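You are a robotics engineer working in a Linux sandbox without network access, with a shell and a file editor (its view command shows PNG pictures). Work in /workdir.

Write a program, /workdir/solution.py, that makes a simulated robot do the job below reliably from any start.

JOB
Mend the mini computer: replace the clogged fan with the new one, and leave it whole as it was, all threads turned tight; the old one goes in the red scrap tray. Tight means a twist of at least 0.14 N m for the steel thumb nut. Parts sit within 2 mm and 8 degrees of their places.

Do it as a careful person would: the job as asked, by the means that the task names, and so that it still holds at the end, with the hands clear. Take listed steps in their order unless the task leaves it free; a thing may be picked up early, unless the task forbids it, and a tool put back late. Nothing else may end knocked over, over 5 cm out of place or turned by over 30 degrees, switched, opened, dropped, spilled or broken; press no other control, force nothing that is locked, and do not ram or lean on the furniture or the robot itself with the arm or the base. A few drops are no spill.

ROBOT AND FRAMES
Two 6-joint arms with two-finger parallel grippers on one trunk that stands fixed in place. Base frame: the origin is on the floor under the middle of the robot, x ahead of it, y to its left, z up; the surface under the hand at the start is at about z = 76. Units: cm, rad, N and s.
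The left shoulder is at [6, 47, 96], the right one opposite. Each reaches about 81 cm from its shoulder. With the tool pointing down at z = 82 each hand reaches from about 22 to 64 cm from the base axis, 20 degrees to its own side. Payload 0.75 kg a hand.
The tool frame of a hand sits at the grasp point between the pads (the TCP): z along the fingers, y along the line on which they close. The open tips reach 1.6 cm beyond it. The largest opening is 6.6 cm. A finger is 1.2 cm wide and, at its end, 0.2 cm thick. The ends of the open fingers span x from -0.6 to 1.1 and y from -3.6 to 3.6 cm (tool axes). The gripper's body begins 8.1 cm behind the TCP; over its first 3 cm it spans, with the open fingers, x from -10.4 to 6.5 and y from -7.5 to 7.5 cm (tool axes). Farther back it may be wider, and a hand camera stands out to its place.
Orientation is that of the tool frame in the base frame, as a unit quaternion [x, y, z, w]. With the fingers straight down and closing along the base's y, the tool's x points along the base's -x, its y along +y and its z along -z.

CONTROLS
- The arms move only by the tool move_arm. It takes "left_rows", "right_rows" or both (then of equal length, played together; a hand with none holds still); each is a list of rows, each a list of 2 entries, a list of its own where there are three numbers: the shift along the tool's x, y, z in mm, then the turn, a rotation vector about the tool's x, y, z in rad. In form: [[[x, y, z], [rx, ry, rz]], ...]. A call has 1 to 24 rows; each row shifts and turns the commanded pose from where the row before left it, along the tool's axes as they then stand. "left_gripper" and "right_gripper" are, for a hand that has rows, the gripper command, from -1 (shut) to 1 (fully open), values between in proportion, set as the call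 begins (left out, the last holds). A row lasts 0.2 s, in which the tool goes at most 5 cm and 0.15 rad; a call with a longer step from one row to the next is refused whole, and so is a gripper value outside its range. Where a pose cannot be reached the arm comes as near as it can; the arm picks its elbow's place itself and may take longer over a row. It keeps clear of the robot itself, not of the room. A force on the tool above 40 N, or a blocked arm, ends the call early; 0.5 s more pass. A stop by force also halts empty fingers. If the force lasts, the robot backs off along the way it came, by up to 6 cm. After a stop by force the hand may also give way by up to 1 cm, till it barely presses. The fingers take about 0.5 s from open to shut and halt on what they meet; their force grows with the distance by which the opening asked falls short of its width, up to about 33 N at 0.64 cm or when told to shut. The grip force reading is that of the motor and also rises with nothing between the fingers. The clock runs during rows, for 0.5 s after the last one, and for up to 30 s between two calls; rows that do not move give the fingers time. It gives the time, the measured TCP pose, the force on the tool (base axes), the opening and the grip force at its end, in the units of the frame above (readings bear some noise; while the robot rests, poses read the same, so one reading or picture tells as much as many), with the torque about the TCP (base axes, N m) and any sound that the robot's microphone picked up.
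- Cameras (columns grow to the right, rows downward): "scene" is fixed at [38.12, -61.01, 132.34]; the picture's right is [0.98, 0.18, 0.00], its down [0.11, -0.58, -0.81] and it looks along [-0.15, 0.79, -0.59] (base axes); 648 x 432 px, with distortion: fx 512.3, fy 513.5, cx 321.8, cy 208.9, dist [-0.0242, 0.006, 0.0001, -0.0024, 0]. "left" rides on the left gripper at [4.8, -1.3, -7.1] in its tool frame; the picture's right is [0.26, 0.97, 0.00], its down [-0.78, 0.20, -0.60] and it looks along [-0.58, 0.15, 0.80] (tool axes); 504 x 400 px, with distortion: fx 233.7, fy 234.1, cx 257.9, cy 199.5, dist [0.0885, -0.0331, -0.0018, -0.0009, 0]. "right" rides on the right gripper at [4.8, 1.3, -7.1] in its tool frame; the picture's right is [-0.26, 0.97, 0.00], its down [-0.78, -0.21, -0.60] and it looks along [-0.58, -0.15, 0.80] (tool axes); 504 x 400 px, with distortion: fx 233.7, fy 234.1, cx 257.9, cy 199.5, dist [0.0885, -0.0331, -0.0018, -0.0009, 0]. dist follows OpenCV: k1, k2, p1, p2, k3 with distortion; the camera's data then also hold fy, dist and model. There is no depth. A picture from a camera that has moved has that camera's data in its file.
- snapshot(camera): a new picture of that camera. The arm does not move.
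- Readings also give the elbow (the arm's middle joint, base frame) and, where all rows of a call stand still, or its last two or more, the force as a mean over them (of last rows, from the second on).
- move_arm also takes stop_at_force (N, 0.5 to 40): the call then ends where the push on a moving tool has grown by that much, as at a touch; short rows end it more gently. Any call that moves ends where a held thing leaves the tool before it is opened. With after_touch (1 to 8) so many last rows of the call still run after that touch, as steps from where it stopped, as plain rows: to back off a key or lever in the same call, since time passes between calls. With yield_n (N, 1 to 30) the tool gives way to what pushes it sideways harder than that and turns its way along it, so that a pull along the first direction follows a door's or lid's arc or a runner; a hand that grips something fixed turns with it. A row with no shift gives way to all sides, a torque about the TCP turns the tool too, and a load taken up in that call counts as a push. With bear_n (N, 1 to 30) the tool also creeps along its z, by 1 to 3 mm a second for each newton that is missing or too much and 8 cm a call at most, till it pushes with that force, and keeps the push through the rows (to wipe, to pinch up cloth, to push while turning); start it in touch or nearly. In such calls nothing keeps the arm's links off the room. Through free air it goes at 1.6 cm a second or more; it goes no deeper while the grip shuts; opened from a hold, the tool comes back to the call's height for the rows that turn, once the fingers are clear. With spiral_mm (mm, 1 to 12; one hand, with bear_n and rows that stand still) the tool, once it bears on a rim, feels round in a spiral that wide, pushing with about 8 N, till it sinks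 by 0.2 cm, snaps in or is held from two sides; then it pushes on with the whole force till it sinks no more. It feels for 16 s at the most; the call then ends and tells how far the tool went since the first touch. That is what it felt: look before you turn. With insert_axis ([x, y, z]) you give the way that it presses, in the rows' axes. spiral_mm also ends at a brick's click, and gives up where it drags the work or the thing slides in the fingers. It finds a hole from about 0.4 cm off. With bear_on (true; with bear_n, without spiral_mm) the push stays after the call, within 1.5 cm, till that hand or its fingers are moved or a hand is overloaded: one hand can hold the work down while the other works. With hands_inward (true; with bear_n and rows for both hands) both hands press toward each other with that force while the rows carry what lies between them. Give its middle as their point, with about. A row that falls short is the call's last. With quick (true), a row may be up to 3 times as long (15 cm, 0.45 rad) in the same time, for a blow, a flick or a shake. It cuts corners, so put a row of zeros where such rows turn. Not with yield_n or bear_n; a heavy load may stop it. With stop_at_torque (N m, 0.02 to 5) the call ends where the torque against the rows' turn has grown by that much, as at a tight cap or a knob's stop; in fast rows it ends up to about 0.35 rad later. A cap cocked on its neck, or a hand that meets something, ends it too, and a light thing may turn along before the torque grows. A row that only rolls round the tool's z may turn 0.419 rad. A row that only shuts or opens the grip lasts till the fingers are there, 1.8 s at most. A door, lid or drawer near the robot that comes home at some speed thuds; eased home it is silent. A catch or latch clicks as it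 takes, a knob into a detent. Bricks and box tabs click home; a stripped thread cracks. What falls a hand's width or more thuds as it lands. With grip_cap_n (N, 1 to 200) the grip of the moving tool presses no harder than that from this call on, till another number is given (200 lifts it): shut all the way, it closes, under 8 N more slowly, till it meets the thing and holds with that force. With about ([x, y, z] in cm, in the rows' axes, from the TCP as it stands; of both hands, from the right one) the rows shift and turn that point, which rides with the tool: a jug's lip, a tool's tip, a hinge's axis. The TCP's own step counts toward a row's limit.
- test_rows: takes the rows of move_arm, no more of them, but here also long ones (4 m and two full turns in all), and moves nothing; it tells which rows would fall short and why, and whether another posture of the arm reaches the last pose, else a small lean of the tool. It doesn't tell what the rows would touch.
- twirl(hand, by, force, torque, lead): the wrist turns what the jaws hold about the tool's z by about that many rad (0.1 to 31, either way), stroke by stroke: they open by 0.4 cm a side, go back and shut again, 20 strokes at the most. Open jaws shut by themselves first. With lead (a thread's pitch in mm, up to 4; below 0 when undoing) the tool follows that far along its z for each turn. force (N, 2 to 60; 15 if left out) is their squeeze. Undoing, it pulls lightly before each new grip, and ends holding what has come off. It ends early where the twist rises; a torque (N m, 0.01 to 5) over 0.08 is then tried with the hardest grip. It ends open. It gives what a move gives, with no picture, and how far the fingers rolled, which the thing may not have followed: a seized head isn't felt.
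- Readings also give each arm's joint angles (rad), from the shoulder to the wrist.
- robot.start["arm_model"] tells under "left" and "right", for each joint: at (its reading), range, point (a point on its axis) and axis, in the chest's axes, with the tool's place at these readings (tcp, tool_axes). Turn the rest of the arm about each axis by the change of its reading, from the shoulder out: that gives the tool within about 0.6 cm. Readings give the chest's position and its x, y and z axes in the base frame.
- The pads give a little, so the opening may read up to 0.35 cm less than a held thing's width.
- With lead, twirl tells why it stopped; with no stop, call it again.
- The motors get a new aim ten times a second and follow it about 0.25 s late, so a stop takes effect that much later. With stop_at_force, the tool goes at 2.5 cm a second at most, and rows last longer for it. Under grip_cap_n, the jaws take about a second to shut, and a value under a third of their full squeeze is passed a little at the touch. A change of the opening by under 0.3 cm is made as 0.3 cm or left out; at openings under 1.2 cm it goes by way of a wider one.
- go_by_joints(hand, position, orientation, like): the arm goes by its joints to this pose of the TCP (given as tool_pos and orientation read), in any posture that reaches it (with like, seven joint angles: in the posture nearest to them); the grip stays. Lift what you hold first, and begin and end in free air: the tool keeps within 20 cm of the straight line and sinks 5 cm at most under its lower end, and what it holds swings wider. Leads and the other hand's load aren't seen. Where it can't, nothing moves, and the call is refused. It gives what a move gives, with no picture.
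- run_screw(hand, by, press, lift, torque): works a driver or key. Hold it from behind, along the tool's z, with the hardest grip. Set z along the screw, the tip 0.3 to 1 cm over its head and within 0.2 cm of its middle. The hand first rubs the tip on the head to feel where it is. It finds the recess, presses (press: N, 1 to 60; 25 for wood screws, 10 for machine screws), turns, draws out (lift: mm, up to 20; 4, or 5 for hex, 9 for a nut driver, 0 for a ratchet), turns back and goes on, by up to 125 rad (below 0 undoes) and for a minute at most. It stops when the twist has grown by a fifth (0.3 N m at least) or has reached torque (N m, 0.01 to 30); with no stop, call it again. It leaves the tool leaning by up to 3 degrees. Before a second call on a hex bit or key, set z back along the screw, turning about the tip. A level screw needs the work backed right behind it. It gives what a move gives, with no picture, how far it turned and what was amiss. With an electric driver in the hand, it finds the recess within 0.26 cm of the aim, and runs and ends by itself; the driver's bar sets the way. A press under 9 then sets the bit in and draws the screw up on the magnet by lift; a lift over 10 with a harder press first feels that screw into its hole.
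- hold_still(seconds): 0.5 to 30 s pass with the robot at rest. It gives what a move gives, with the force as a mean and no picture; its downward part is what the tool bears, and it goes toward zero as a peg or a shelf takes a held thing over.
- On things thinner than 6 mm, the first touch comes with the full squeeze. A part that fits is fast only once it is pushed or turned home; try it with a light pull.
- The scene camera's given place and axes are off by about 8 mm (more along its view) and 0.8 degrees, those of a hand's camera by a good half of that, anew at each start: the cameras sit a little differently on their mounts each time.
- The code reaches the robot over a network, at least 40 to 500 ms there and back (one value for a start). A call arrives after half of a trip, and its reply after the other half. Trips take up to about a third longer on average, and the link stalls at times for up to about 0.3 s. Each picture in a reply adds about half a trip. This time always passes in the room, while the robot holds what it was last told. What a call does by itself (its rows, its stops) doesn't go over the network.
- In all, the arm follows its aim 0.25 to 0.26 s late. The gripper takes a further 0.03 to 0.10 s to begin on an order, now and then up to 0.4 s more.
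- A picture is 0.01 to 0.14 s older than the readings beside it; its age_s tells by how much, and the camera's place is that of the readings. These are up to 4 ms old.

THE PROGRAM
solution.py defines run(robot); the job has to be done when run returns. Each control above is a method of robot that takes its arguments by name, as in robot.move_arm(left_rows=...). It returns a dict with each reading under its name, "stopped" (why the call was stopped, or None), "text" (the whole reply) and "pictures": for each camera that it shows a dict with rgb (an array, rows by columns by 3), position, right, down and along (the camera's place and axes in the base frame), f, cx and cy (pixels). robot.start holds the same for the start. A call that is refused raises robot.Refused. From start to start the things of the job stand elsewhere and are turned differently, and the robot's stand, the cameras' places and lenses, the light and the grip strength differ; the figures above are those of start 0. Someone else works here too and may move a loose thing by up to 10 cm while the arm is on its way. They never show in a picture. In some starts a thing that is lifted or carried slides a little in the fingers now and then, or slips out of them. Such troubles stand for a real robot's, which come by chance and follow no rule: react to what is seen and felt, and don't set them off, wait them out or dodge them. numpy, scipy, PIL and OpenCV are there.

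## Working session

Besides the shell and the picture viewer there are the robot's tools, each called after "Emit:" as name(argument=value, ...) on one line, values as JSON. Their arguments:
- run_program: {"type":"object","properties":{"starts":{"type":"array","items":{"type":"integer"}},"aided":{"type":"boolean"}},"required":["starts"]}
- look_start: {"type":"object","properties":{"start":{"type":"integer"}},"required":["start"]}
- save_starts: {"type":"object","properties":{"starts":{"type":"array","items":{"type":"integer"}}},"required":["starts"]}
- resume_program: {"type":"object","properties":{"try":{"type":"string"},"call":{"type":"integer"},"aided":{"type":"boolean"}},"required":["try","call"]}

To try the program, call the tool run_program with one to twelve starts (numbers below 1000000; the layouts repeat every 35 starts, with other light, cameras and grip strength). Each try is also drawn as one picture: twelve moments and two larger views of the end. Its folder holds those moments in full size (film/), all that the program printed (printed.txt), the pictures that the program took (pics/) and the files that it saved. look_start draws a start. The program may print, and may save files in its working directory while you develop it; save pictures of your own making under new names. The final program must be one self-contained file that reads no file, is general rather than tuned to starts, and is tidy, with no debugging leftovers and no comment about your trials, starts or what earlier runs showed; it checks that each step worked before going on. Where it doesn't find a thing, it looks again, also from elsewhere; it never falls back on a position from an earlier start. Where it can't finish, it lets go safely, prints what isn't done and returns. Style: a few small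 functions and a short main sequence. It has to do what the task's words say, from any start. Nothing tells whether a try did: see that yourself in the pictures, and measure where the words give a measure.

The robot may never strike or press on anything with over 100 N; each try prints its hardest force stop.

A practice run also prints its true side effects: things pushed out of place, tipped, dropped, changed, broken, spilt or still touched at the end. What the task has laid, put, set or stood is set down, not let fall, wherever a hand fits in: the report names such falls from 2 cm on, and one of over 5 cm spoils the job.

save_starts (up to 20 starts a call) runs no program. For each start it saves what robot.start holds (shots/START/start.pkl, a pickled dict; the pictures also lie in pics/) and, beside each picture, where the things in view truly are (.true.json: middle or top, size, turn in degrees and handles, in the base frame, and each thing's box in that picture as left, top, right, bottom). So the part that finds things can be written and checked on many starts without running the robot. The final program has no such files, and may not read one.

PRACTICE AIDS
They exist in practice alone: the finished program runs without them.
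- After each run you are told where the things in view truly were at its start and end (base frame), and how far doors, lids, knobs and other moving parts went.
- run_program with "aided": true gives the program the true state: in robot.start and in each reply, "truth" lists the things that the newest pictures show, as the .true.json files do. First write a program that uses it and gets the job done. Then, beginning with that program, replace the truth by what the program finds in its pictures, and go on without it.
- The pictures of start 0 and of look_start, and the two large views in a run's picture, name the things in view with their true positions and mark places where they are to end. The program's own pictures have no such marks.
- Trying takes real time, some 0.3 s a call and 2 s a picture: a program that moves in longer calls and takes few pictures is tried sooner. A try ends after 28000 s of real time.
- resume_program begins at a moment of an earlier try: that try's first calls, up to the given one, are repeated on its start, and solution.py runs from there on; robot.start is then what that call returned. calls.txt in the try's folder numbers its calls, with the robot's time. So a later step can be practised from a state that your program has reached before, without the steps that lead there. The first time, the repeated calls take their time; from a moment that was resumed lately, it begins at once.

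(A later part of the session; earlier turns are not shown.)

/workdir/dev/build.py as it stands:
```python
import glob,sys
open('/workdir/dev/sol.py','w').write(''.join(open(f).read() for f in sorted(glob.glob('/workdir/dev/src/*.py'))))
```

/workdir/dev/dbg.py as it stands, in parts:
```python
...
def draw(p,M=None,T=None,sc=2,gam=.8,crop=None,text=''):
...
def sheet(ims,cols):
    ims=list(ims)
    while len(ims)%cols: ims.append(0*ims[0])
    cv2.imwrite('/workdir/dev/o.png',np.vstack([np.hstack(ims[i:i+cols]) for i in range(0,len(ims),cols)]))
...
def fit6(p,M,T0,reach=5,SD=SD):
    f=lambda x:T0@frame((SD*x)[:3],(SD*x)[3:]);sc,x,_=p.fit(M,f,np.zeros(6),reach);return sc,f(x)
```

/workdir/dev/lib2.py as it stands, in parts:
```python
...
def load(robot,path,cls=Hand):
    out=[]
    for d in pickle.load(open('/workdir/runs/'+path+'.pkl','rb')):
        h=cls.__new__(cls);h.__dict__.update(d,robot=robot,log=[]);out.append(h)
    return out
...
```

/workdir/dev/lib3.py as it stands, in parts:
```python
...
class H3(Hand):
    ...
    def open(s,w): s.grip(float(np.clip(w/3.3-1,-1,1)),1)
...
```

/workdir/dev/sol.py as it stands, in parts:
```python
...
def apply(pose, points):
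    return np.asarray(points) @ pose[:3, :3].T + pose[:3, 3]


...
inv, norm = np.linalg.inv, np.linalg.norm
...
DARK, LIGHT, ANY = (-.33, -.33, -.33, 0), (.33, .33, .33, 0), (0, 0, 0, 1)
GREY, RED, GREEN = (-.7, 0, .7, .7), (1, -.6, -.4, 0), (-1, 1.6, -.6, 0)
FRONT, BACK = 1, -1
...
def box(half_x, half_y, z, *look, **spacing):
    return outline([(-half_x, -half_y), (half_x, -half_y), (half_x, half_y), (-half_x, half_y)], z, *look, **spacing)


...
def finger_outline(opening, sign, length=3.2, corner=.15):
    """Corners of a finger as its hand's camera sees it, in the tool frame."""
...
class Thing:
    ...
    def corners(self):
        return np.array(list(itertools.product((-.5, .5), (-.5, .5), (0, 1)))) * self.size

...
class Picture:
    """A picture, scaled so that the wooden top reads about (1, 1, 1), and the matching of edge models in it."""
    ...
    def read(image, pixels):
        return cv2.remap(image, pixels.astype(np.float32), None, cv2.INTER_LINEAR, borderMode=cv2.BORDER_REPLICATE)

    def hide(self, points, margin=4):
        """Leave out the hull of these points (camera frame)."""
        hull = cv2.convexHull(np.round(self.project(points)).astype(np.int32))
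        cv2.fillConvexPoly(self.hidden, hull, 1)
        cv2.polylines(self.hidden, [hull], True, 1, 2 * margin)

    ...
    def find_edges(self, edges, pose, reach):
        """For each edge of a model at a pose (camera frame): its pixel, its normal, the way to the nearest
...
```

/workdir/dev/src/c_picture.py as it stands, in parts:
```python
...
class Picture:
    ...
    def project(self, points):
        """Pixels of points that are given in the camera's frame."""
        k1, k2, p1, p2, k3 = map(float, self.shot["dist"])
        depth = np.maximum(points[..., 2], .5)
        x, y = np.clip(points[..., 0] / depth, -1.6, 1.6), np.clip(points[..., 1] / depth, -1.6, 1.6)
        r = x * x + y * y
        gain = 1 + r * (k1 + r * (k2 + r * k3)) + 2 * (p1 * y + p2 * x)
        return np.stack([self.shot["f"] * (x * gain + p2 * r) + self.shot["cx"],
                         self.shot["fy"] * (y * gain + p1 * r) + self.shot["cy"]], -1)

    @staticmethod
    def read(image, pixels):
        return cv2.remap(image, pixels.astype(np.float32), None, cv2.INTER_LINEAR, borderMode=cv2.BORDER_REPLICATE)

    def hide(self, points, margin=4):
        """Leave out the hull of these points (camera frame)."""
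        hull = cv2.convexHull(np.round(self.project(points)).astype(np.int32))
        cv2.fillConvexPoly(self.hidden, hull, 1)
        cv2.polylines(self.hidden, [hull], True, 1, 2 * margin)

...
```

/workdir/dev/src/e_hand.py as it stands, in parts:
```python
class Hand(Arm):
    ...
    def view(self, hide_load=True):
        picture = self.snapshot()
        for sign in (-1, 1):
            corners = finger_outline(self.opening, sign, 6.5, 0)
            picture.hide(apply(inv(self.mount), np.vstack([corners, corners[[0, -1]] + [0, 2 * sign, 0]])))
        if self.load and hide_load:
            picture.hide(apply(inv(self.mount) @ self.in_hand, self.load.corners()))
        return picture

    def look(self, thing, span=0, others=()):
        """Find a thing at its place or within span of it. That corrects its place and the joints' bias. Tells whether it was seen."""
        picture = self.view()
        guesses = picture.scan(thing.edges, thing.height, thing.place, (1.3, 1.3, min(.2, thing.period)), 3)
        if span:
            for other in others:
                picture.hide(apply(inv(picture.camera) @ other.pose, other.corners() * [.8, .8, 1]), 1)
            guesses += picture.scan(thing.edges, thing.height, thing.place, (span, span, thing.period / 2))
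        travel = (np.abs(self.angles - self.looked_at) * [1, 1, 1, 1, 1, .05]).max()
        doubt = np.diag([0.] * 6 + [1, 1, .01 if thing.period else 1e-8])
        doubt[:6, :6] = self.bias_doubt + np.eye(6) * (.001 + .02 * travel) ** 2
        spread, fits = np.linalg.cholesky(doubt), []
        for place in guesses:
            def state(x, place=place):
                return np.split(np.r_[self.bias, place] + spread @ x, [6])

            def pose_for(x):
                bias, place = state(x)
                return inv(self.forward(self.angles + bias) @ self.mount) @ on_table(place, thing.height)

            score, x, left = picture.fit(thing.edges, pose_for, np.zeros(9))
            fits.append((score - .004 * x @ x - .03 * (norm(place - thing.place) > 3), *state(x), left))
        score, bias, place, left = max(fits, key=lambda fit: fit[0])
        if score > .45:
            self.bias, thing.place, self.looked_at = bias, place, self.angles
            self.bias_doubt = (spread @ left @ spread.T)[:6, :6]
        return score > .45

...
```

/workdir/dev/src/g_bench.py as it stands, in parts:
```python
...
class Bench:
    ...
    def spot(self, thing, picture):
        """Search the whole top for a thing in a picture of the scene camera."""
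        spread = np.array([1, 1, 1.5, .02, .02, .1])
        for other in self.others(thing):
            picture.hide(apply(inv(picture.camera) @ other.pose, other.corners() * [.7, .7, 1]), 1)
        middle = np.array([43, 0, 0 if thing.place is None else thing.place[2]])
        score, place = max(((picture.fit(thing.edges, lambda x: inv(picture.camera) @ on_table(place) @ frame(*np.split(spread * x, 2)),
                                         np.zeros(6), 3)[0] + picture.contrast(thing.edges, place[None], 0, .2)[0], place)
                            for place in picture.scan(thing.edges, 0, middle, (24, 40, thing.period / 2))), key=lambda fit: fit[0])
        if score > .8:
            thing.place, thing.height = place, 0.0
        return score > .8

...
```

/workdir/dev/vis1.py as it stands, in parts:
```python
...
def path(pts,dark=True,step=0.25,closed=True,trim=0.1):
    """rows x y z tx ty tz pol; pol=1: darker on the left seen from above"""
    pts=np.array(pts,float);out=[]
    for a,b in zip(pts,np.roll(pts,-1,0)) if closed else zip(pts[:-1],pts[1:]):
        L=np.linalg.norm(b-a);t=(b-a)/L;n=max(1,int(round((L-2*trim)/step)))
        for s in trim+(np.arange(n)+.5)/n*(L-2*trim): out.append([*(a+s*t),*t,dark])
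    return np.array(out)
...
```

```bash
cd /workdir/dev; python - <<'E'
import re
s=open('src/e_hand.py').read()
s=s.replace("""            picture.hide(apply(inv(self.mount), np.vstack([corners, corners[[0, -1]] + [0, 2 * sign, 0]])))
""","""            knuckle = corners[[0, -1]] + [0, 2 * sign, 0]
            body = list(itertools.product((-3.2, 2.6), (0, sign * (self.opening / 2 + 6.5)), (-4.9, -6)))
            for part in (np.vstack([corners, knuckle]), body):
                picture.hide(apply(inv(self.mount), part))
""")
open('src/e_hand.py','w').write(s)
E
python build.py; cat > t7.py <<'E'
from dbg import *
import glob
b,n=pickle.load(open('../runs/030_start0/ck/2.pkl','rb'))
def shot(f):
    f='../runs/030_start0/pics/'+f;j=json.load(open(f+'.json'));j['rgb']=cv2.imread(f+'.png')[...,::-1];return j
ims=[]
for h,f,o in ((0,'032_left',6.6),(0,'034_left',2.2),(0,'055_left',3.6),(1,'008_right',6.6)):
    h=b.hands[h];h.opening=o;h.snapshot=lambda:Picture(shot(f));p=h.view();im=draw(p,sc=1,gam=.5)
    im[cv2.morphologyEx(p.hidden,cv2.MORPH_GRADIENT,np.ones((2,2)))>0]=(0,0,255);ims.append(im)
sheet(ims,2)
E
python t7.py
```

```text
(no output)
```

View /workdir/dev/o.png

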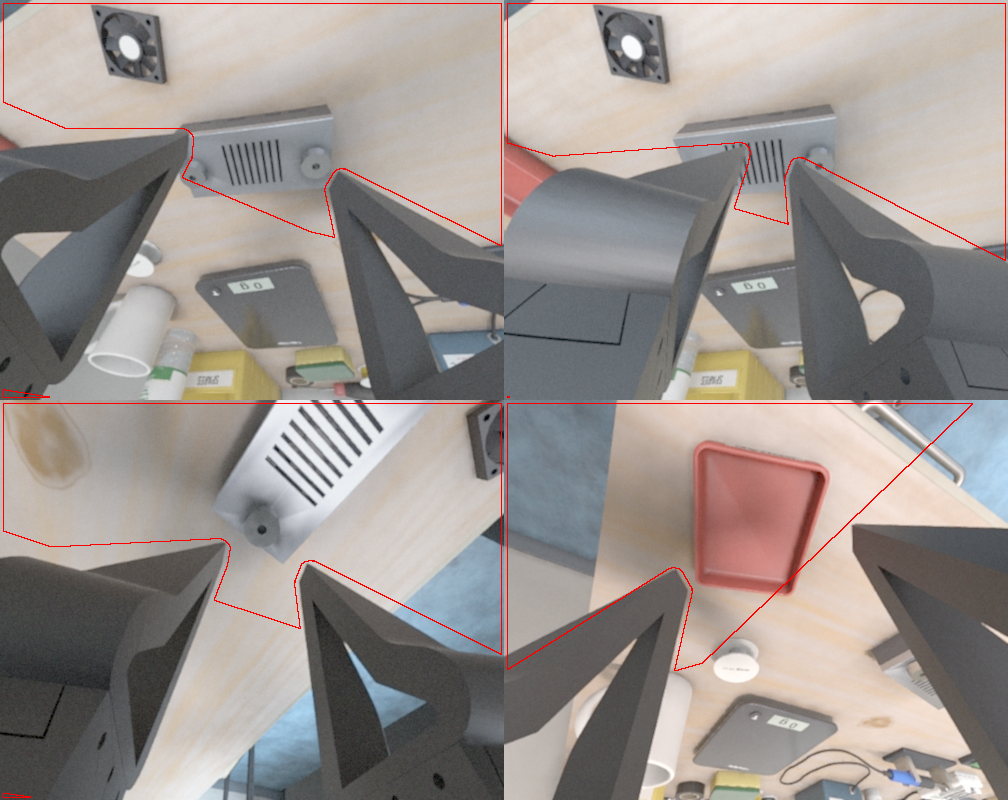

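```bash
cd /workdir/dev; python - <<'E'
s=open('src/e_hand.py').read()
a=s.index("        for sign in (-1, 1):\n            corners = finger_outline(self.opening");b=s.index("        if self.load and hide_load")
s=s[:a]+"""        picture.hidden[300:] = 1
        for sign in (-1, 1):
            pixels = picture.project(apply(inv(self.mount), finger_outline(self.opening, sign, 5.5, 0)))
            picture.cover(np.vstack([pixels, pixels[0] + [300 * sign, 0], pixels[0] + [300 * sign, 500], pixels[-1] + [0, 300]]))
"""+s[b:]
s=s.replace("picture.hide(apply(inv(self.mount) @ self.in_hand, self.load.corners()))","picture.hide(self.pose @ self.in_hand, self.load.corners())")
s=s.replace("picture.hide(apply(inv(picture.camera) @ other.pose, other.corners() * [.8, .8, 1]), 1)","picture.hide(other.pose, other.corners() * [.7, .7, 1])")
open('src/e_hand.py','w').write(s)
s=open('src/c_picture.py').read()
a=s.index("    def hide(");b=s.index("    @staticmethod\n    def response")
s=s[:a]+'''    def cover(self, pixels):
        """Leave out the hull of these pixels."""
        hull = cv2.convexHull(np.round(pixels).astype(np.int32))
        cv2.fillConvexPoly(self.hidden, hull, 1)
        cv2.polylines(self.hidden, [hull], True, 1, 8)

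    def hide(self, pose, corners):
        points = apply(inv(self.camera) @ pose, corners)
        if points[:, 2].min() > 2:
            self.cover(self.project(points))

'''+s[b:]
open('src/c_picture.py','w').write(s)
s=open('src/g_bench.py').read()
s=s.replace("picture.hide(apply(inv(picture.camera) @ other.pose, other.corners() * [.7, .7, 1]), 1)","picture.hide(other.pose, other.corners() * [.6, .6, 1])")
open('src/g_bench.py','w').write(s)
E
python build.py; python t7.py
```

```text
(no output)
```

View /workdir/dev/o.png

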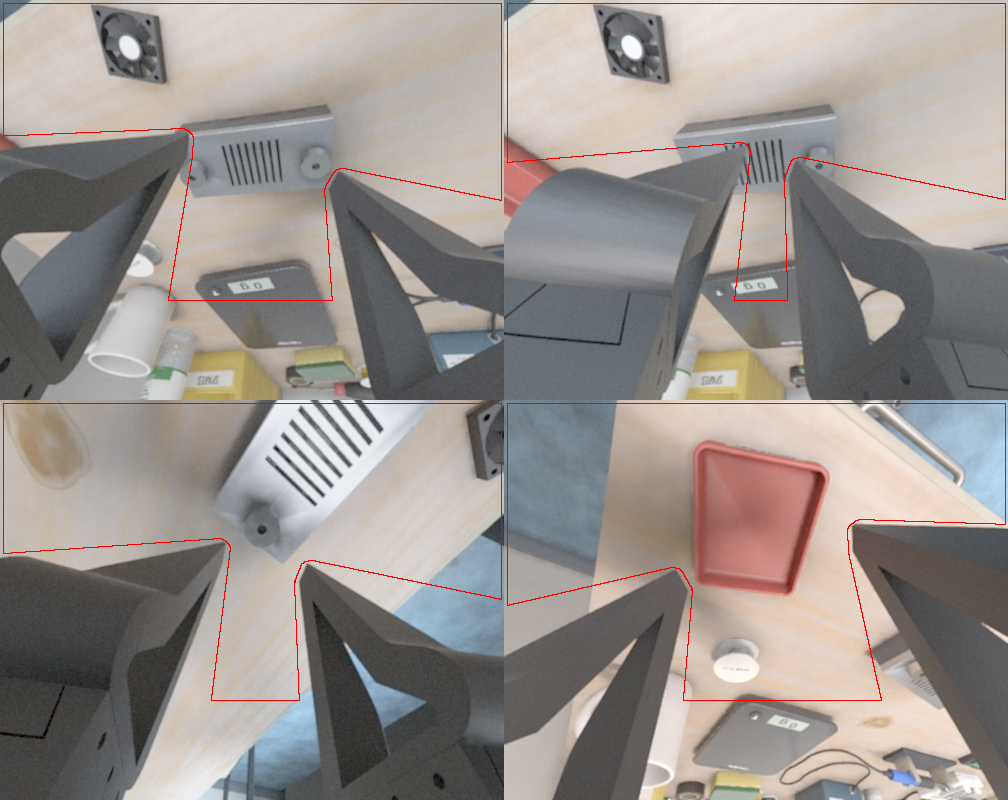

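Emit:
run_program(starts=[0,5,10], aided=true)

```text
start 0: the program ran to its end; ended at 1079 s after 533 calls; force stops 0; side effects: mc lid is still touched; picture: runs/031_start0/film.png
truly, at the start (base frame, cm): mini computer case middle [44.2, 10.8, 78.1], turned -102.0 degrees; vented lid middle [44.2, 10.8, 78.9], turned -102.0 degrees; new fan middle [34.3, 5.3, 76.5], turned 152.0 degrees; steel thumb nut middle [45.2, 15.5, 80.0], turned -102.0 degrees; steel thumb nut middle [43.2, 6.2, 80.0], turned -102.0 degrees; clogged fan middle [44.2, 10.8, 77.9], turned -102.0 degrees; red scrap tray top [39.0, -14.7, 76.4], turned -72.0 degrees; red scrap tray middle [39.0, -14.7, 77.1], turned -72.0 degrees; empty white reel middle [53.5, -9.5, 77.2], turned -70.0 degrees; kitchen scale tare button middle [62.4, -2.5, 77.9], slid to -0.0 (shut 0.0, open 0.2); mug middle [63.0, -17.0, 80.7], turned -120.0 degrees; top desk drawer middle [48.5, -1.9, 61.8], slid to 0.0 (shut 0.0, open 36.0); soldering iron middle [66.1, 34.4, 79.9], turned -90.0 degrees; kitchen scale middle [71.0, 3.0, 76.9], turned -90.0 degrees
truly, at the end (base frame, cm): mini computer case middle [45.0, 11.7, 78.1], turned -68.0 degrees; vented lid middle [24.1, 33.1, 94.5], turned -177.0 degrees; new fan middle [45.0, 11.7, 77.9], turned 22.0 degrees; steel thumb nut middle [38.7, 23.8, 76.6], turned 32.0 degrees; steel thumb nut middle [33.3, 26.9, 76.6], turned -170.0 degrees; clogged fan middle [39.2, -14.7, 76.9], turned -87.0 degrees; red scrap tray top [39.0, -14.7, 76.4], turned -72.0 degrees; red scrap tray middle [39.0, -14.7, 77.1], turned -72.0 degrees; empty white reel middle [53.5, -9.5, 77.2], turned -70.0 degrees; green practice board middle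 [59.5, 46.5, 77.4], turned -90.0 degrees; steel board holder middle [59.5, 46.5, 76.7], turned -90.0 degrees; soldering iron middle [66.1, 34.4, 79.9], turned -90.0 degrees
truly, parts that move: kitchen scale tare button slides from 0 (shut) to 2 (open) mm: -0 at the start, -0 to -0 on the way, -0 at the end; top desk drawer slides from 0 (shut) to 360 (open) mm: 0 at the start, 0 to 0 on the way, 0 at the end; middle desk drawer slides from 0 (shut) to 360 (open) mm: 0 at the start, 0 to 0 on the way, 0 at the end
271 take_off_nut: there is no room for the nut
316 pull_old_fan: the case is out of sight
430 scrap_old_fan: the old fan is out of sight
522 put_on_lid: the case is not where it was
532 Not done: put on lid, put on nut, tighten nut, put on nut, tighten nut, put case back
calls 533 t 1079.2 cpu 42 0:0 1:38 2:38 3:159 4:283 5:308 6:348 7:456 8:496

start 5: the program ran to its end; ended at 292 s after 188 calls; force stops 0; side effects: mc nut0 is still touched; picture: runs/031_start5/film.png
truly, at the start (base frame, cm): mini computer case middle [36.5, 3.7, 78.1], turned -152.0 degrees; vented lid middle [36.5, 3.7, 78.9], turned -152.0 degrees; new fan middle [45.1, -9.9, 76.5], turned 38.0 degrees; steel thumb nut middle [40.7, 6.0, 80.0], turned -152.0 degrees; steel thumb nut middle [32.2, 1.5, 80.0], turned -152.0 degrees; clogged fan middle [36.5, 3.7, 77.9], turned -152.0 degrees; red scrap tray top [32.6, -9.5, 76.4], turned 100.0 degrees; red scrap tray middle [32.6, -9.5, 77.1], turned 100.0 degrees; empty white reel middle [48.5, -24.5, 77.2], turned -70.0 degrees; kitchen scale tare button middle [57.4, -17.5, 77.9], slid to -0.0 (shut 0.0, open 0.2); mug middle [58.0, -32.0, 80.7], turned -120.0 degrees; kitchen scale middle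 [66.0, -12.0, 76.9], turned -90.0 degrees; soldering iron middle [61.1, 19.4, 79.9], turned -90.0 degrees; green practice board middle [54.5, 31.5, 77.4], turned -90.0 degrees; steel board holder middle [54.5, 31.5, 76.7], turned -90.0 degrees; water bottle middle [72.0, -33.0, 86.6], turned -70.0 degrees
truly, at the end (base frame, cm): mini computer case middle [36.7, 4.2, 78.1], turned -146.0 degrees; vented lid middle [36.7, 4.2, 78.9], turned -146.0 degrees; new fan middle [45.1, -9.9, 76.5], turned 38.0 degrees; steel thumb nut middle [25.6, 33.3, 94.9], turned -163.0 degrees; steel thumb nut middle [32.7, 1.5, 80.0], turned -146.0 degrees; red scrap tray top [32.6, -9.5, 76.4], turned 100.0 degrees; empty white reel middle [48.5, -24.5, 77.2], turned -70.0 degrees; red scrap tray middle [32.6, -9.5, 77.1], turned 100.0 degrees; mug middle [58.0, -32.0, 80.7], turned -120.0 degrees; kitchen scale tare button middle [57.4, -17.5, 77.9], slid to -0.0 (shut 0.0, open 0.2); top desk drawer middle [43.5, -16.9, 61.8], slid to 0.0 (shut 0.0, open 36.0)
truly, parts that move: kitchen scale tare button slides from 0 (shut) to 2 (open) mm: -0 at the start, -0 to -0 on the way, -0 at the end; top desk drawer slides from 0 (shut) to 360 (open) mm: 0 at the start, 0 to 0 on the way, 0 at the end
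170 take_off_nut: there is no room for the nut
185 Not done: take off nut, take off nut, take off lid, pull old fan, scrap old fan, fit new fan, put on lid, put on nut, tighten nut, put on nut, tighten nut, put case back
calls 188 t 291.9 cpu 18 0:0 1:38 2:38

start 10: the program ran to its end; ended at 289 s after 181 calls; force stops 0; side effects: mc nut1 is still touched; picture: runs/031_start10/film.png
truly, at the start (base frame, cm): mini computer case middle [35.5, 6.9, 78.1], turned -57.0 degrees; vented lid middle [35.5, 6.9, 78.9], turned -57.0 degrees; new fan middle [39.0, -11.1, 76.5], turned 87.0 degrees; steel thumb nut middle [32.9, 10.9, 80.0], turned -57.0 degrees; steel thumb nut middle [38.1, 2.8, 80.0], turned -57.0 degrees; clogged fan middle [35.5, 6.9, 77.9], turned -57.0 degrees; red scrap tray top [52.0, 6.1, 76.4], turned -76.0 degrees; empty white reel middle [53.5, -9.5, 77.2], turned -70.0 degrees; red scrap tray middle [52.0, 6.1, 77.1], turned -76.0 degrees
truly, at the end (base frame, cm): mini computer case middle [34.9, 7.1, 78.1], turned -50.0 degrees; vented lid middle [34.9, 7.1, 78.9], turned -50.0 degrees; new fan middle [39.0, -11.1, 76.5], turned 87.0 degrees; steel thumb nut middle [31.8, 10.8, 80.0], turned -50.0 degrees; steel thumb nut middle [25.0, 33.1, 94.9], turned 15.0 degrees; clogged fan middle [34.9, 7.1, 77.9], turned -50.0 degrees; red scrap tray top [52.0, 6.1, 76.4], turned -76.0 degrees; empty white reel middle [53.5, -9.5, 77.2], turned -70.0 degrees; red scrap tray middle [52.0, 6.1, 77.1], turned -76.0 degrees; mug middle [63.0, -17.0, 80.7], turned -120.0 degrees
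truly, parts that move: top desk drawer slides from 0 (shut) to 360 (open) mm: 0 at the start, 0 to 0 on the way, 0 at the end; kitchen scale tare button slides from 0 (shut) to 2 (open) mm: -0 at the start, -0 to -0 on the way, -0 at the end; middle desk drawer slides from 0 (shut) to 360 (open) mm: 0 at the start, 0 to 0 on the way, 0 at the end
165 take_off_nut: there is no room for the nut
179 Not done: take off nut, take off nut, take off lid, pull old fan, scrap old fan, fit new fan, put on lid, put on nut, tighten nut, put on nut, tighten nut, put case back
calls 181 t 289.0 cpu 17 0:0 1:38 2:38
```

```bash
cd /workdir/runs/031_start0; awk '$1>=129 && $1<=175 || $1>=250' log.txt | grep -v "press left [06] \|grip left [03]\|regrip\|roll left" | cut -c1-150 | sed 's/  */ /g'
```

```text
 135 258.0 look left case True s 0.80 n 146 [45.88 12.19 1.74] err [-0.02 0.09 0. ] -3.3 tilt 0 tool [4.9 0.05 5.74]
 136 260.2 lift_from_case nut [4.8 0. 3.8] 1.2
 139 263.7 park left 
 152 292.6 set_down left [39. 24. 3.14]
 153 292.6 load left nut s 0.54 n 33 [0.08 0. 1.93] at [38.85 24.16 79.38] tilt 0.2 err [ 0.35 0.26 -0.12] -0.0 tilt 0
 155 298.8 release left 3.8
 157 301.3 grip left 2.9 2.94
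 159 303.6 look left nut True s 0.69 n 56 [39.02 24.02 -3.14] err [0.32 0.22 0. ] 0.0 tilt 0 tool [-0.04 0.07 5.76]
 159 303.6 === STEP 3 take_off_nut
 159 303.6 rest right
 160 305.7 approach left case [-4.94 -0.06 5.25] 1.7
 162 312.7 find left case
 163 312.7 look left case True s 0.82 n 240 [46.97 12.37 1.74] err [1.17 0.27 0. ] -4.1 tilt 0 tool [-4.91 0.42 10.49]
 165 316.8 look left case True s 0.77 n 214 [47.01 12.27 1.75] err [1.21 0.17 0. ] -3.8 tilt 0 tool [-4.89 -0.09 7.04]
 167 319.9 look left case True s 0.75 n 204 [47.03 12.27 1.75] err [1.23 0.17 0. ] -3.5 tilt 0 tool [-4.9 -0.04 5.11]
 172 327.1 look left case True s 0.76 n 205 [47.12 12.25 1.76] err [1.32 0.15 0. ] -3.3 tilt 0 tool [-4.88 0.11 5.19]
 174 329.7 look left case True s 0.72 n 202 [47.09 12.28 1.76] err [1.29 0.18 0. ] -3.3 tilt 0 tool [-4.91 -0.17 5.34]
 252 478.4 park left 
 271 517.0 PRINT take_off_nut: there is no room for the nut
 271 517.0 recover 
 271 517.0 park left 
 273 519.9 set_down left [34. 27. 5.76]
 274 519.9 load left nut s 0.65 n 35 [ 0.15 -0.01 2.09] at [34.02 26.84 79.64] tilt 1.7 err [ 0.82 -0.06 -0.06] 0.0 tilt 2
 276 526.2 release left 3.8
 278 528.8 grip left 2.9 2.9
 280 531.1 look left nut True s 0.59 n 56 [34.16 26.84 -0.52] err [ 0.86 -0.06 0. ] 0.0 tilt 0 tool [-0.17 0.06 6.06]
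 281 533.1 press right 0 F 1.5 z 95.65
 282 534.4 grip right 7.61 6.61
 283 536.3 rest right
 283 536.3 === STEP 4 take_off_lid
 283 536.3 rest right
 284 537.6 grip left 6.6 6.61
 284 537.6 approach left case [0.38 0. 4.4 ] 1.3
 287 550.3 find left case
 288 550.3 look left case True s 0.86 n 244 [46.18 11.33 1.9 ] err [ 1.08 -0.27 0. ] -3.1 tilt 0 tool [ 0.5 -0.46 9.12]
 290 554.1 look left case True s 0.83 n 243 [46.29 11.47 1.89] err [ 1.19 -0.13 0. ] -3.9 tilt 0 tool [ 0.3 -0.04 5.54]
 292 556.8 look left case True s 0.83 n 234 [46.21 11.47 1.89] err [ 1.11 -0.13 0. ] -3.8 tilt 0 tool [ 0.49 -0.23 4.41]
 294 559.3 look left case True s 0.81 n 238 [46.22 11.46 1.89] err [ 1.12 -0.14 0. ] -3.9 tilt 0 tool [ 0.32 -0.05 4.42]
 297 567.6 park left 
 301 575.4 set_down left [42. 35. 2.09]
 302 575.4 load left lid s 0.88 n 211 [0.33 0.01 1.88] at [42.14 34.95 79.74] tilt 0.4 err [ 0.84 -0.05 0.04] -3.2 tilt 0
 304 581.7 release left 3.3
 306 584.4 grip left 6.6 6.61
 308 586.8 look left lid True s 0.87 n 247 [42.23 35. 2.1 ] err [ 0.93 -0.2 0. ] -3.7 tilt 0 tool [ 0.24 -0.12 5.28]
 308 586.8 === STEP 5 pull_old_fan
 308 586.8 plan_pull 
 308 586.8 rest left
 311 597.3 grip right 0 0.0
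 311 597.3 approach right case [-6.9 0.37 3.49] 2.2
 312 602.7 find right case
 313 602.7 look right case True s 0.50 n 230 [44.79 11.87 1.94] err [-0.21 0.17 0. ] -1.1 tilt 0 tool [-7.52 -0.46 9.27]
 316 607.8 look right case False s 0.22 n 334 [44.79 11.87 1.94] err [-0.21 0.17 0. ] -1.1 tilt 0 tool [-6.8 0.36 5.88]
 316 607.8 PRINT pull_old_fan: the case is out of sight
 316 607.8 recover 
 318 611.2 grip left 7.61 6.61
 320 614.4 press right 0 F -0.3 z 81.83
 321 615.7 grip right 1.0 1.01
 322 617.9 plan_pull 
 322 617.9 rest left
 323 619.4 grip right 0 0.0
 323 619.4 approach right case [-6.9 0.37 3.49] 2.2
 324 622.1 find right case
 325 622.1 look right case True s 0.49 n 364 [44.74 11.81 1.94] err [-0.26 0.11 0. ] -0.7 tilt 0 tool [-6.97 0.51 9.27]
 327 626.0 look right case True s 0.46 n 329 [44.87 11.94 1.94] err [-0.13 0.24 0. ] -0.7 tilt 0 tool [-6.99 0.51 5.65]
 329 630.9 press right 0 F 0.6 z 79.89
 330 632.3 press right 8 F 7.6 z 79.85
 331 633.6 grip left 5 5.0
 331 633.6 approach left case [ 0. -0.38 3.35] 3
 332 637.9 find left case
 333 637.9 look left case True s 0.69 n 327 [46.22 11.57 1.89] err [ 1.22 -0.13 0. ] -3.9 tilt 0 tool [ 1.27 -0.01 9.59]
 336 643.1 look left case True s 0.60 n 300 [46.33 11.63 1.89] err [ 1.33 -0.07 0. ] -3.7 tilt 0 tool [-0.04 -0.33 6.35]
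 338 646.2 look left case True s 0.52 n 285 [46.29 11.52 1.89] err [ 1.29 -0.18 0. ] -3.7 tilt 0 tool [ 0.04 -0.33 4.39]
 340 649.1 look left case True s 0.49 n 276 [46.32 11.56 1.89] err [ 1.32 -0.14 0. ] -3.7 tilt 0 tool [-0.09 -0.36 3.29]
 340 649.1 lift_from_case old fan [0. 0. 1.4] 1.5
 342 654.5 !! move_arm ['heard: pop'] None ['heard']
 345 658.8 press right 0 F -0.3 z 79.88
 347 663.8 rest right
 348 668.6 === STEP 6 scrap_old_fan
 348 668.6 pass_on old fan right
 348 668.6 park left 
 359 693.2 set_down left [51. 22. 4.71]
 360 693.2 load left old fan s 0.77 n 60 [0.37 0.01 1.96] at [50.36 22.36 79.16] tilt 0.5 err [ 1.26 -0.04 -0.04] -3.0 tilt 1
 362 699.3 release left 3.5
 364 702.0 grip left 4.8 4.79
 368 708.2 look left old fan True s 0.69 n 85 [49.96 22.42 -1.59] err [ 1.16 -0.18 0. ] -3.9 tilt 0 tool [-0.64 -1.61 4.35]
 368 708.2 pass_on old fan right
 368 708.2 take left old fan [-1.1 0. 1.81]
 368 708.2 rest right
 369 710.7 grip left 5.5 5.49
 369 710.7 approach left old fan [-1.1 0. 1.81] 1.19
 378 738.2 find left old fan
 379 738.2 look left old fan True s 0.76 n 72 [50.13 22.55 -1.56] err [ 1.33 -0.05 0. ] -2.6 tilt 0 tool [-1. -0.24 6.89]
 381 741.9 look left old fan True s 0.75 n 72 [49.94 22.54 -1.57] err [ 1.14 -0.06 0. ] -3.2 tilt 0 tool [-1.04 0.01 2.95]
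 383 744.7 look left old fan True s 0.74 n 72 [49.81 22.53 -1.57] err [ 1.01 -0.07 0. ] -3.0 tilt 0 tool [-1.08 0.04 1.71]
 384 747.2 park left 
 406 818.2 set_down left [46. 0. 0.]
 407 818.2 load left old fan s 0.77 n 50 [0.16 0. 2. ] at [45.74 0.36 79.38] tilt 0.9 err [ 1.34 -0.14 0.08] -2.7 tilt 1
 409 824.3 release left 3.5
 411 826.9 grip left 4.8 4.79
 413 829.4 look left old fan True s 0.66 n 72 [46.07 0.06 0.01] err [ 1.27 -0.24 0. ] -2.5 tilt 0 tool [-1.18 0.19 4.87]
 413 829.4 take right old fan [-0. -0.03 2.12]
 413 829.4 rest left
 417 844.6 grip right 5.5 5.49
 417 844.6 approach right old fan [-0. -0.03 2.12] 1.03
 421 854.8 find right old fan
 422 854.8 look right old fan True s 0.75 n 85 [44.83 0.52 0.04] err [0.03 0.22 0. ] -0.9 tilt 0 tool [ 1.26 -0.59 7.33]
 428 865.8 look right old fan True s 0.78 n 85 [44.85 0.57 0.04] err [0.05 0.27 0. ] -0.7 tilt 0 tool [-0.07 0.04 3.22]
 430 868.6 look right old fan False s 0.15 n 85 [44.85 0.57 0.04] err [0.05 0.27 0. ] -0.7 tilt 0 tool [0.23 0.06 2.76]
 430 868.6 PRINT scrap_old_fan: the old fan is out of sight
 430 868.6 recover 
 432 872.0 grip left 5.79 5.77
 434 875.1 press right 0 F -0.4 z 78.72
 435 876.9 grip right 6.49 6.51
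 436 879.6 take right old fan [-0. -0.03 2.12]
 436 879.6 rest left
 437 881.6 grip right 5.5 5.49
 437 881.6 approach right old fan [-0. -0.03 2.12] 1.03
 438 883.5 find right old fan
 439 883.5 look right old fan True s 0.79 n 85 [45.03 0.43 0.04] err [0.23 0.13 0. ] -0.9 tilt 0 tool [0.02 0.17 7.54]
 441 887.5 look right old fan True s 0.78 n 85 [44.97 0.5 0.03] err [0.17 0.2 0. ] -1.0 tilt 0 tool [ 0.09 -0.12 3.02]
 443 890.4 look right old fan True s 0.74 n 85 [44.99 0.5 0.04] err [0.19 0.2 0. ] -0.9 tilt 0 tool [-0.05 0. 2.25]
 444 893.2 grip right 0 3.88
 444 893.2 approach right tray [-0. -0.02 2.66] 3
 446 899.9 find right tray
 447 899.9 look right tray True s 0.71 n 27 [ 39.39 -14.69 -1.27] err [0.39 0.01 0. ] -0.8 tilt 0 tool [ 0.24 -0.23 9.92]
 449 904.1 look right tray True s 0.73 n 35 [ 39.41 -14.57 -1.27] err [0.41 0.13 0. ] -0.7 tilt 0 tool [ 0.08 -0.04 5.63]
 449 904.1 set_down right [ 39.41 -14.57 1.61] 0.4
 450 904.1 load right old fan s 0.73 n 63 [ 0.57 -0.01 2.19] at [ 39.41 -14.63 79.36] tilt 0.4 err [0.31 0.17 0.06] -0.9 tilt 1
 452 910.1 release right 3.5
 453 911.4 press right 0 F 0.0 z 78.71
 454 912.8 grip right 4.8 4.79
 456 915.3 look right old fan True s 0.70 n 85 [ 39.47 -14.52 1.61] err [0.27 0.18 0. ] -0.9 tilt 0 tool [ 0.14 -0.03 5.74]
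 456 915.3 === STEP 7 fit_new_fan
 456 915.3 take_upright new fan
 456 915.3 take left new fan [-0.38 0. 1.95]
 456 915.3 rest right
 459 924.9 grip left 5.5 5.49
 459 924.9 approach left new fan [-0.38 0. 1.95] 1.25
 461 933.3 find left new fan
 462 933.3 look left new fan True s 0.74 n 72 [35.54 5.02 -0.55] err [ 1.24 -0.28 0. ] -3.4 tilt 0 tool [-1.97 1.26 6.29]
 465 938.4 look left new fan True s 0.86 n 72 [35.6 5.08 -0.55] err [ 1.3 -0.22 0. ] -3.5 tilt 0 tool [-0.3 -0.06 3.31]
 467 941.2 look left new fan True s 0.80 n 69 [35.59 5.22 -0.55] err [ 1.29 -0.08 0. ] -3.5 tilt 0 tool [-0.24 0.27 2.01]
 469 943.7 look left new fan True s 0.74 n 72 [35.65 5.15 -0.54] err [ 1.35 -0.15 0. ] -3.2 tilt 0 tool [-0.38 0. 1.86]
 470 945.8 approach left case [ 0. -0.46 3.26] 3.3
 474 958.3 find left case
 475 958.3 look left case True s 0.72 n 265 [46.47 11.75 1.89] err [1.37 0.05 0. ] -3.9 tilt 0 tool [ 0.05 -0.37 10.51]
 477 962.5 look left case True s 0.70 n 210 [46.29 11.78 1.88] err [1.19 0.08 0. ] -4.1 tilt 0 tool [-0.03 -0.46 6.32]
 478 962.5 load left new fan s 0.67 n 53 [0.37 0. 1.84] at [46.38 11.78 80.47] tilt 1.1 err [ 1.28 0.08 -0.03] -3.1 tilt 0
 480 966.3 look left case True s 0.63 n 193 [46.34 11.72 1.89] err [1.24 0.02 0. ] -3.9 tilt 0 tool [-0.1 -0.27 4.82]
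 482 968.8 look left case True s 0.56 n 193 [46.2 11.95 1.89] err [1.1 0.25 0. ] -3.8 tilt 0 tool [-0.25 -0.36 4.66]
 484 971.3 look left case True s 0.65 n 198 [46.23 11.72 1.89] err [1.13 0.02 0. ] -3.8 tilt 0 tool [ 0.16 -0.39 4.73]
 486 973.8 look left case True s 0.66 n 193 [46.27 11.71 1.89] err [1.17 0.01 0. ] -3.9 tilt 0 tool [ 0.02 -0.25 4.85]
 488 976.5 look left case True s 0.64 n 186 [46.21 11.8 1.88] err [1.11 0.1 0. ] -4.0 tilt 0 tool [-0.05 -0.29 3.9 ]
 490 980.9 press left 12 F 10.8 z 79.32
 491 982.3 press left 17 F 13.1 z 79.27
 492 983.6 press left 20 F 16.5 z 79.27
 493 985.0 !! move_arm ['heard: snap'] None ['heard']
 493 985.0 press left 23 F 18.3 z 79.27
 493 985.0 release left 4.5
 495 987.8 grip left 4.8 4.79
 496 990.4 === STEP 8 put_on_lid
 496 990.4 take_upright lid 
 496 990.4 take left lid [0.38 0. 1.9 ]
 496 990.4 rest right
 497 991.8 grip left 7.3 6.58
 497 991.8 approach left lid [0.38 0. 1.9 ] 1.1
 502 1004.0 find left lid
 503 1004.0 look left lid True s 0.89 n 244 [42.54 35.01 2.1 ] err [ 1.24 -0.19 0. ] -3.4 tilt 0 tool [0.43 0.13 7.11]
 505 1008.0 look left lid True s 0.84 n 243 [42.52 35.04 2.1 ] err [ 1.22 -0.16 0. ] -3.6 tilt 0 tool [0.28 0.08 2.96]
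 507 1010.6 look left lid True s 0.83 n 238 [42.52 35.03 2.1 ] err [ 1.22 -0.17 0. ] -3.7 tilt 0 tool [ 0.25 -0.04 1.92]
 509 1013.2 load left lid s 0.84 n 212 [0.25 0.01 1.9 ] at [42.53 34.99 76.02] tilt 0.1 err [ 1.23 -0.21 0.02] -3.9 tilt 0
 511 1019.8 find left case
 512 1019.8 look left case False s 0.25 n 104 [46.21 11.8 1.88] err [1.21 0.1 0. ] -4.0 tilt 0 tool [ 0.24 -6.22 8.08]
 514 1026.6 look left case False s 0.00 n 0 [46.21 11.8 1.88] err [1.21 0.1 0. ] -4.0 tilt 0 tool [ 4.6 2.49 15.22]
 516 1033.1 look left case False s 0.11 n 42 [46.21 11.8 1.88] err [1.21 0.1 0. ] -4.0 tilt 0 tool [-0.13 2.33 15.82]
 519 1043.6 look left case False s 0.00 n 0 [46.21 11.8 1.88] err [1.21 0.1 0. ] -4.0 tilt 0 tool [ 2.17 -1.37 15.56]
 519 1043.6 rest left
 521 1051.9 rest right
 522 1051.9 spot case 
 522 1051.9 PRINT put_on_lid: the case is not where it was
 522 1051.9 recover 
 522 1051.9 park left 
 532 1073.0 PRINT Not done: put on lid, put on nut, tighten nut, put on nut, tighten nut, put case back
 532 1073.0 rest left
 533 1079.2 rest right
```

```bash
cd /workdir/dev; cat > vv.py <<'E'
import sys,cv2,numpy as np,glob
run=glob.glob('/workdir/runs/'+sys.argv[1])[0];sc=float(sys.argv[2]);cols=int(sys.argv[3])
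ims=[cv2.resize(cv2.imread('%s/v/%04d.jpg'%(run,int(n)))[:620],None,fx=sc,fy=sc,interpolation=cv2.INTER_AREA) for n in sys.argv[4:]]
while len(ims)%cols: ims.append(0*ims[0])
cv2.imwrite('/workdir/dev/o.png',np.vstack([np.hstack(ims[i:i+cols]) for i in range(0,len(ims),cols)]))
E
python vv.py 031_start0 .8 2 316 327 340 430 512 482
```

```text
(no output)
```

View /workdir/dev/o.png

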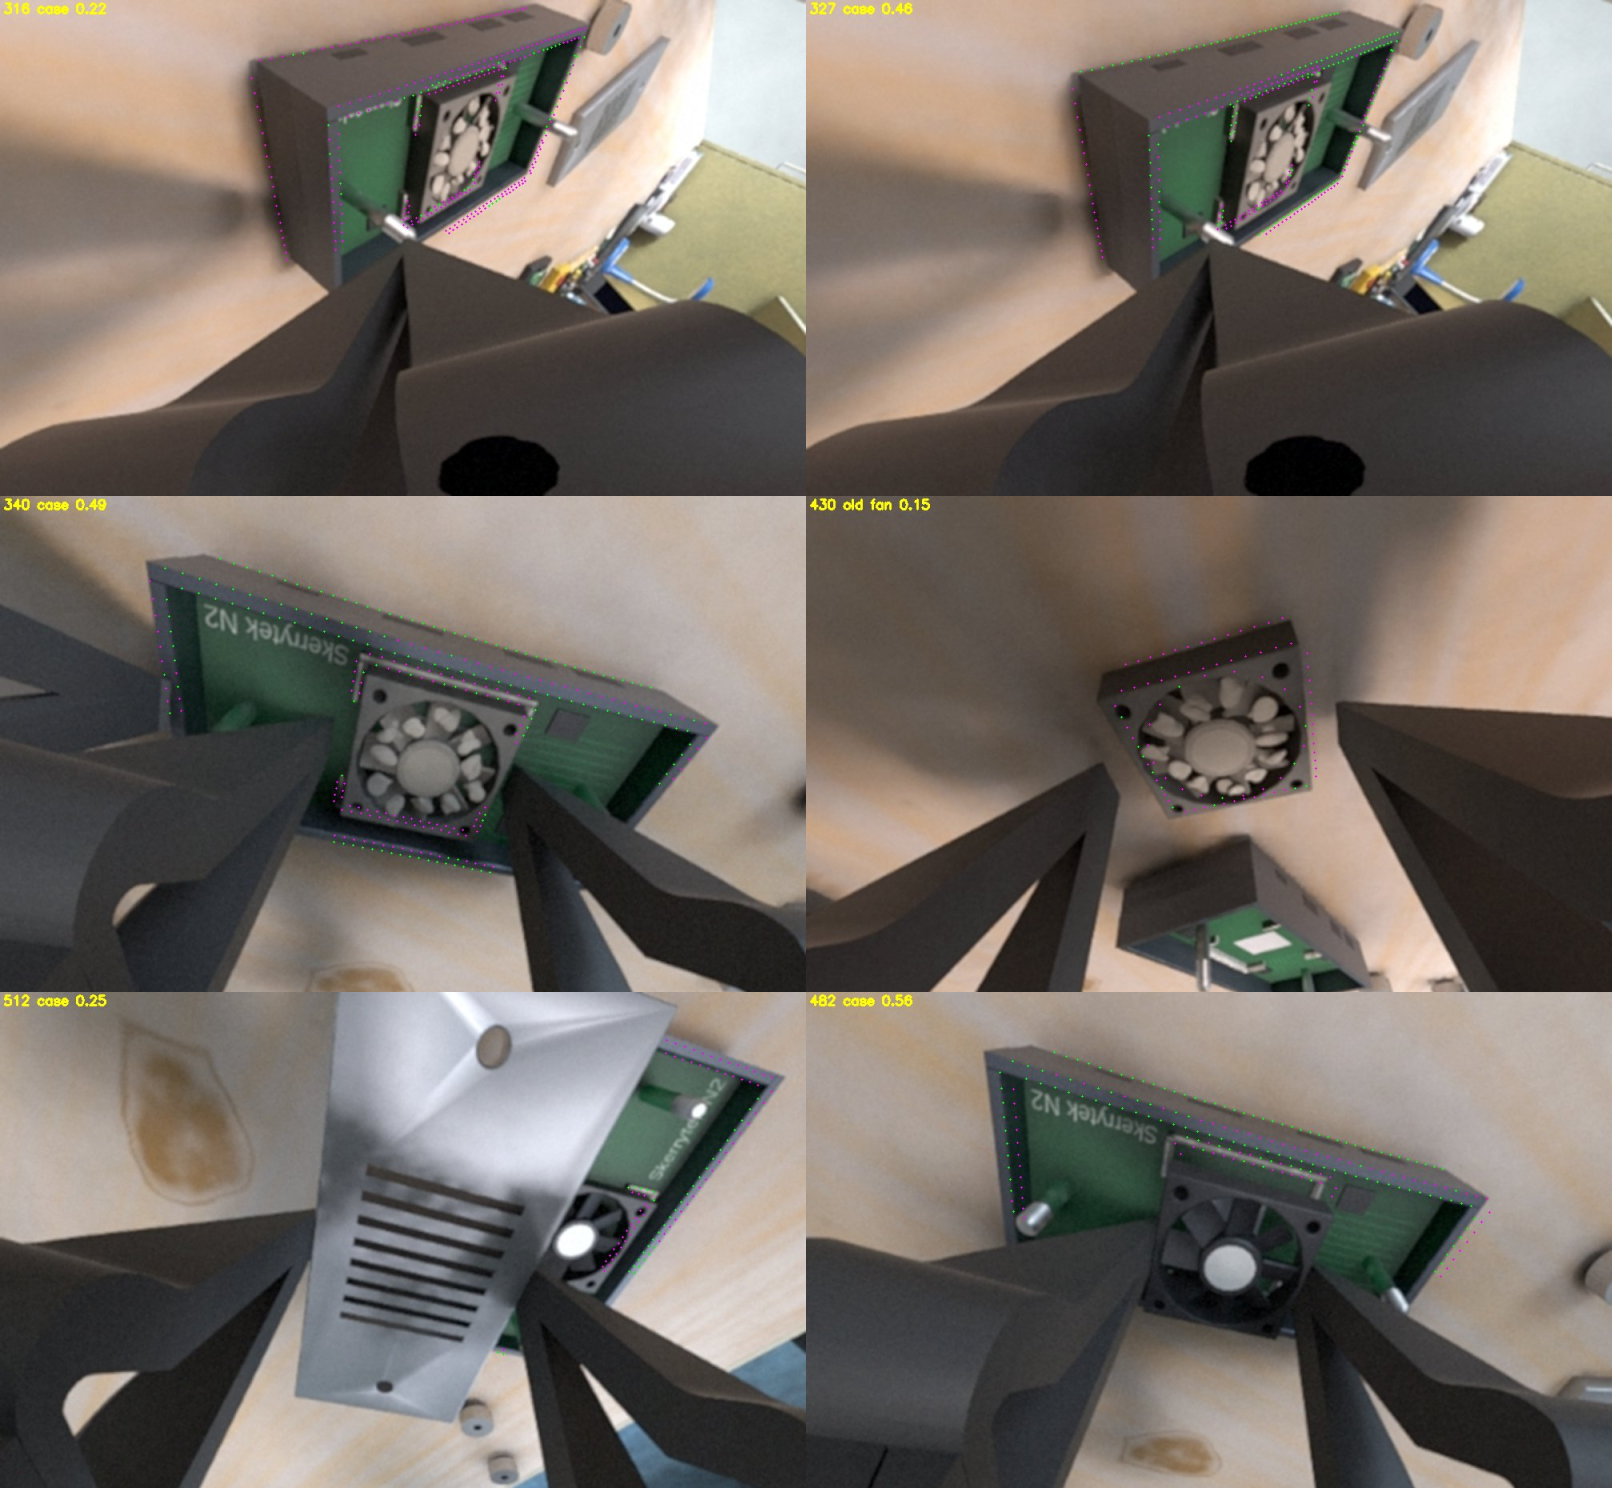

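```bash
cd /workdir/dev; cat >> dbg.py <<'E'

import glob,functools
@functools.lru_cache(None)
def index(run):
    d=glob.glob('/workdir/runs/'+run)[0]
    ns=[int(l.split()[0]) for l in open(d+'/calls.txt') if 'snapshot' in l]
    fs=sorted((f for f in glob.glob(d+'/pics/*.png') if not os.path.basename(f).startswith('000')),key=lambda f:int(os.path.basename(f).split('_')[0]))
    return d,dict(zip(ns[::-1],fs[::-1]))
def shot(run,n):
    f=index(run)[1][n];j=json.load(open(f[:-4]+'.json'));j['rgb']=cv2.imread(f)[...,::-1];return j
def looks(run): return pickle.load(open(index(run)[0]+'/looks.pkl','rb'))
E
cat > t8.py <<'E'
from dbg import *
run='031_start0';L=looks(run)
print(len(index(run)[1]),len(glob.glob(index(run)[0]+'/pics/*.png')))
for n,text,sh,cam,T,tru in L:
    if 421<n<445 or 310<n<330: print(n,text,np.array(sh['position']),np.array(shot(run,n)['position']),cam[:3,3],cam[:3,3]-sh['position'],sh['age_s'])
E
python t8.py
```

```text
125 128
313 case 0.50 [42.95 -1.59 88.32] [42.95 -1.59 88.32] [43.69 -1.04 88.34] [0.74 0.55 0.02] 0.075
316 case 0.22 [42.24 -1.47 84.87] [42.24 -1.47 84.87] [42.99 -0.85 84.72] [ 0.75  0.62 -0.15] 0.079
325 case 0.49 [42.19 -1.7  88.32] [42.19 -1.7  88.32] [42.94 -1.11 88.19] [ 0.75  0.59 -0.13] 0.077
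327 case 0.46 [42.25 -1.61 84.6 ] [42.25 -1.61 84.6 ] [43.05 -1.   84.5 ] [ 0.8   0.61 -0.1 ] 0.07
422 old fan 0.75 [44.86 -6.58 88.91] [44.86 -6.58 88.91] [44.96 -5.9  88.25] [ 0.1   0.68 -0.66] 0.083
428 old fan 0.78 [43.74 -5.99 84.81] [43.74 -5.99 84.81] [43.89 -5.29 84.32] [ 0.15  0.7  -0.49] 0.065
430 old fan 0.15 [43.85 -5.91 84.01] [43.85 -5.91 84.01] [44.16 -5.28 83.89] [ 0.31  0.63 -0.12] 0.079
439 old fan 0.79 [43.8  -5.91 89.1 ] [43.8  -5.91 89.1 ] [44.13 -5.32 88.7 ] [ 0.33  0.59 -0.4 ] 0.073
441 old fan 0.78 [43.9  -6.13 84.59] [43.9  -6.13 84.59] [44.18 -5.51 84.28] [ 0.28  0.62 -0.31] 0.075
443 old fan 0.74 [43.79 -6.01 83.87] [43.79 -6.01 83.87] [44.03 -5.37 83.4 ] [ 0.24  0.64 -0.47] 0.083
```

```bash
cd /workdir/dev; cat > tune.py <<'E'
from dbg import *
def load(run,ns):
    out=[]
    for n,text,sh,cam,T,tru in looks(run):
        if n in ns:
            p=Picture(shot(run,n));p.camera=cam;out.append([n,p,T])
    return out
def mask(p,op,side='left'):
    s=1 if side=='left' else -1
    b=pickle.load(open('../runs/031_start0/ck/2.pkl','rb'))[0];h=b.hands[s<0];h.opening=op;h.snapshot=lambda:p;h.view()
def groups(data,gs):
    for name,M in gs.items():
        W=[];H=0;N=0
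        for n,p,T in data:
            px,nn,way,w,seen=p.find_edges(M,T,1.5);H+=w@np.exp(-.5*(way/.7)**2);N+=seen.sum()
        print('%s hit %.2f n %d'%(name,H/max(N,1),N),end='; ')
    print()
def tune(data,make,x,steps,rounds=3):
    x=np.array(x,float)
    def total(x,refit):
        M=np.vstack(list(make(*x).values()));t=0
        for d in data:
            if refit: d[2]=fit6(d[1],M,d[2],4,np.array([.3,.3,.3,.01,.01,.02]))[1]
            px,nn,way,w,seen=d[1].find_edges(M,d[2],2.5);t+=w@np.exp(-.5*(way/.9)**2)
        return t
    for r in range(rounds):
        total(x,True)
        for i,s in enumerate(steps):
            if s:
                c=[x+np.eye(len(x))[i]*s*k/(r+1) for k in range(-4,5)];x=max(c,key=lambda y:total(y,False))
        print(x.round(3),total(x,True))
    groups(data,make(*x));return x
E
cat > t9.py <<'E'
from tune import *
np.set_printoptions(precision=3)
run='031_start0'
data=load(run,[313,316,325,327,333,336,338,340,475,477,480,484,488])
for d in data: mask(d[1],0 if d[0]<330 else 5 if d[0]<400 else 3.9,'right' if d[0]<330 else 'left')
for d in data:
    if d[0]>400: d[1].cover(np.array([[215,95],[325,125],[305,222],[205,200]]))
def make(ox,oy,rim,ix,iy,bx,by,bz):
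    return dict(back=box(ox,oy,rim,GREY,BACK),front=box(ox,oy,rim,ANY,FRONT),foot=box(ox,oy,0,GREY,FRONT),inner=box(ix,iy,rim,DARK,BACK),innerf=box(ix,iy,rim,ANY,FRONT),board=box(bx,by,bz,GREEN,BACK))
x=tune(data,make,[6.1,2.9,2.5,5.85,2.65,5.85,2.65,1.0],[0,.02,.04,.03,.03,.04,.04,.1])
M=np.vstack(list(make(*x).values()))
sheet([draw(p,M,T,2,.6)[:500,100:900] for n,p,T in [data[i] for i in (1,4,7,8)]],2)
E
python t9.py
```

```text
[6.1  2.9  2.5  5.82 2.65 5.97 2.69 1.  ] 1871.6879024020977
[6.1  2.9  2.5  5.82 2.65 5.95 2.69 1.05] 1882.795537602551
[6.1   2.907 2.5   5.82  2.65  5.937 2.69  1.05 ] 1890.9045135981924
back hit 0.55 n 508; front hit 0.39 n 553; foot hit 0.78 n 545; inner hit 0.69 n 481; innerf hit 0.80 n 531; board hit 0.21 n 547; 
```

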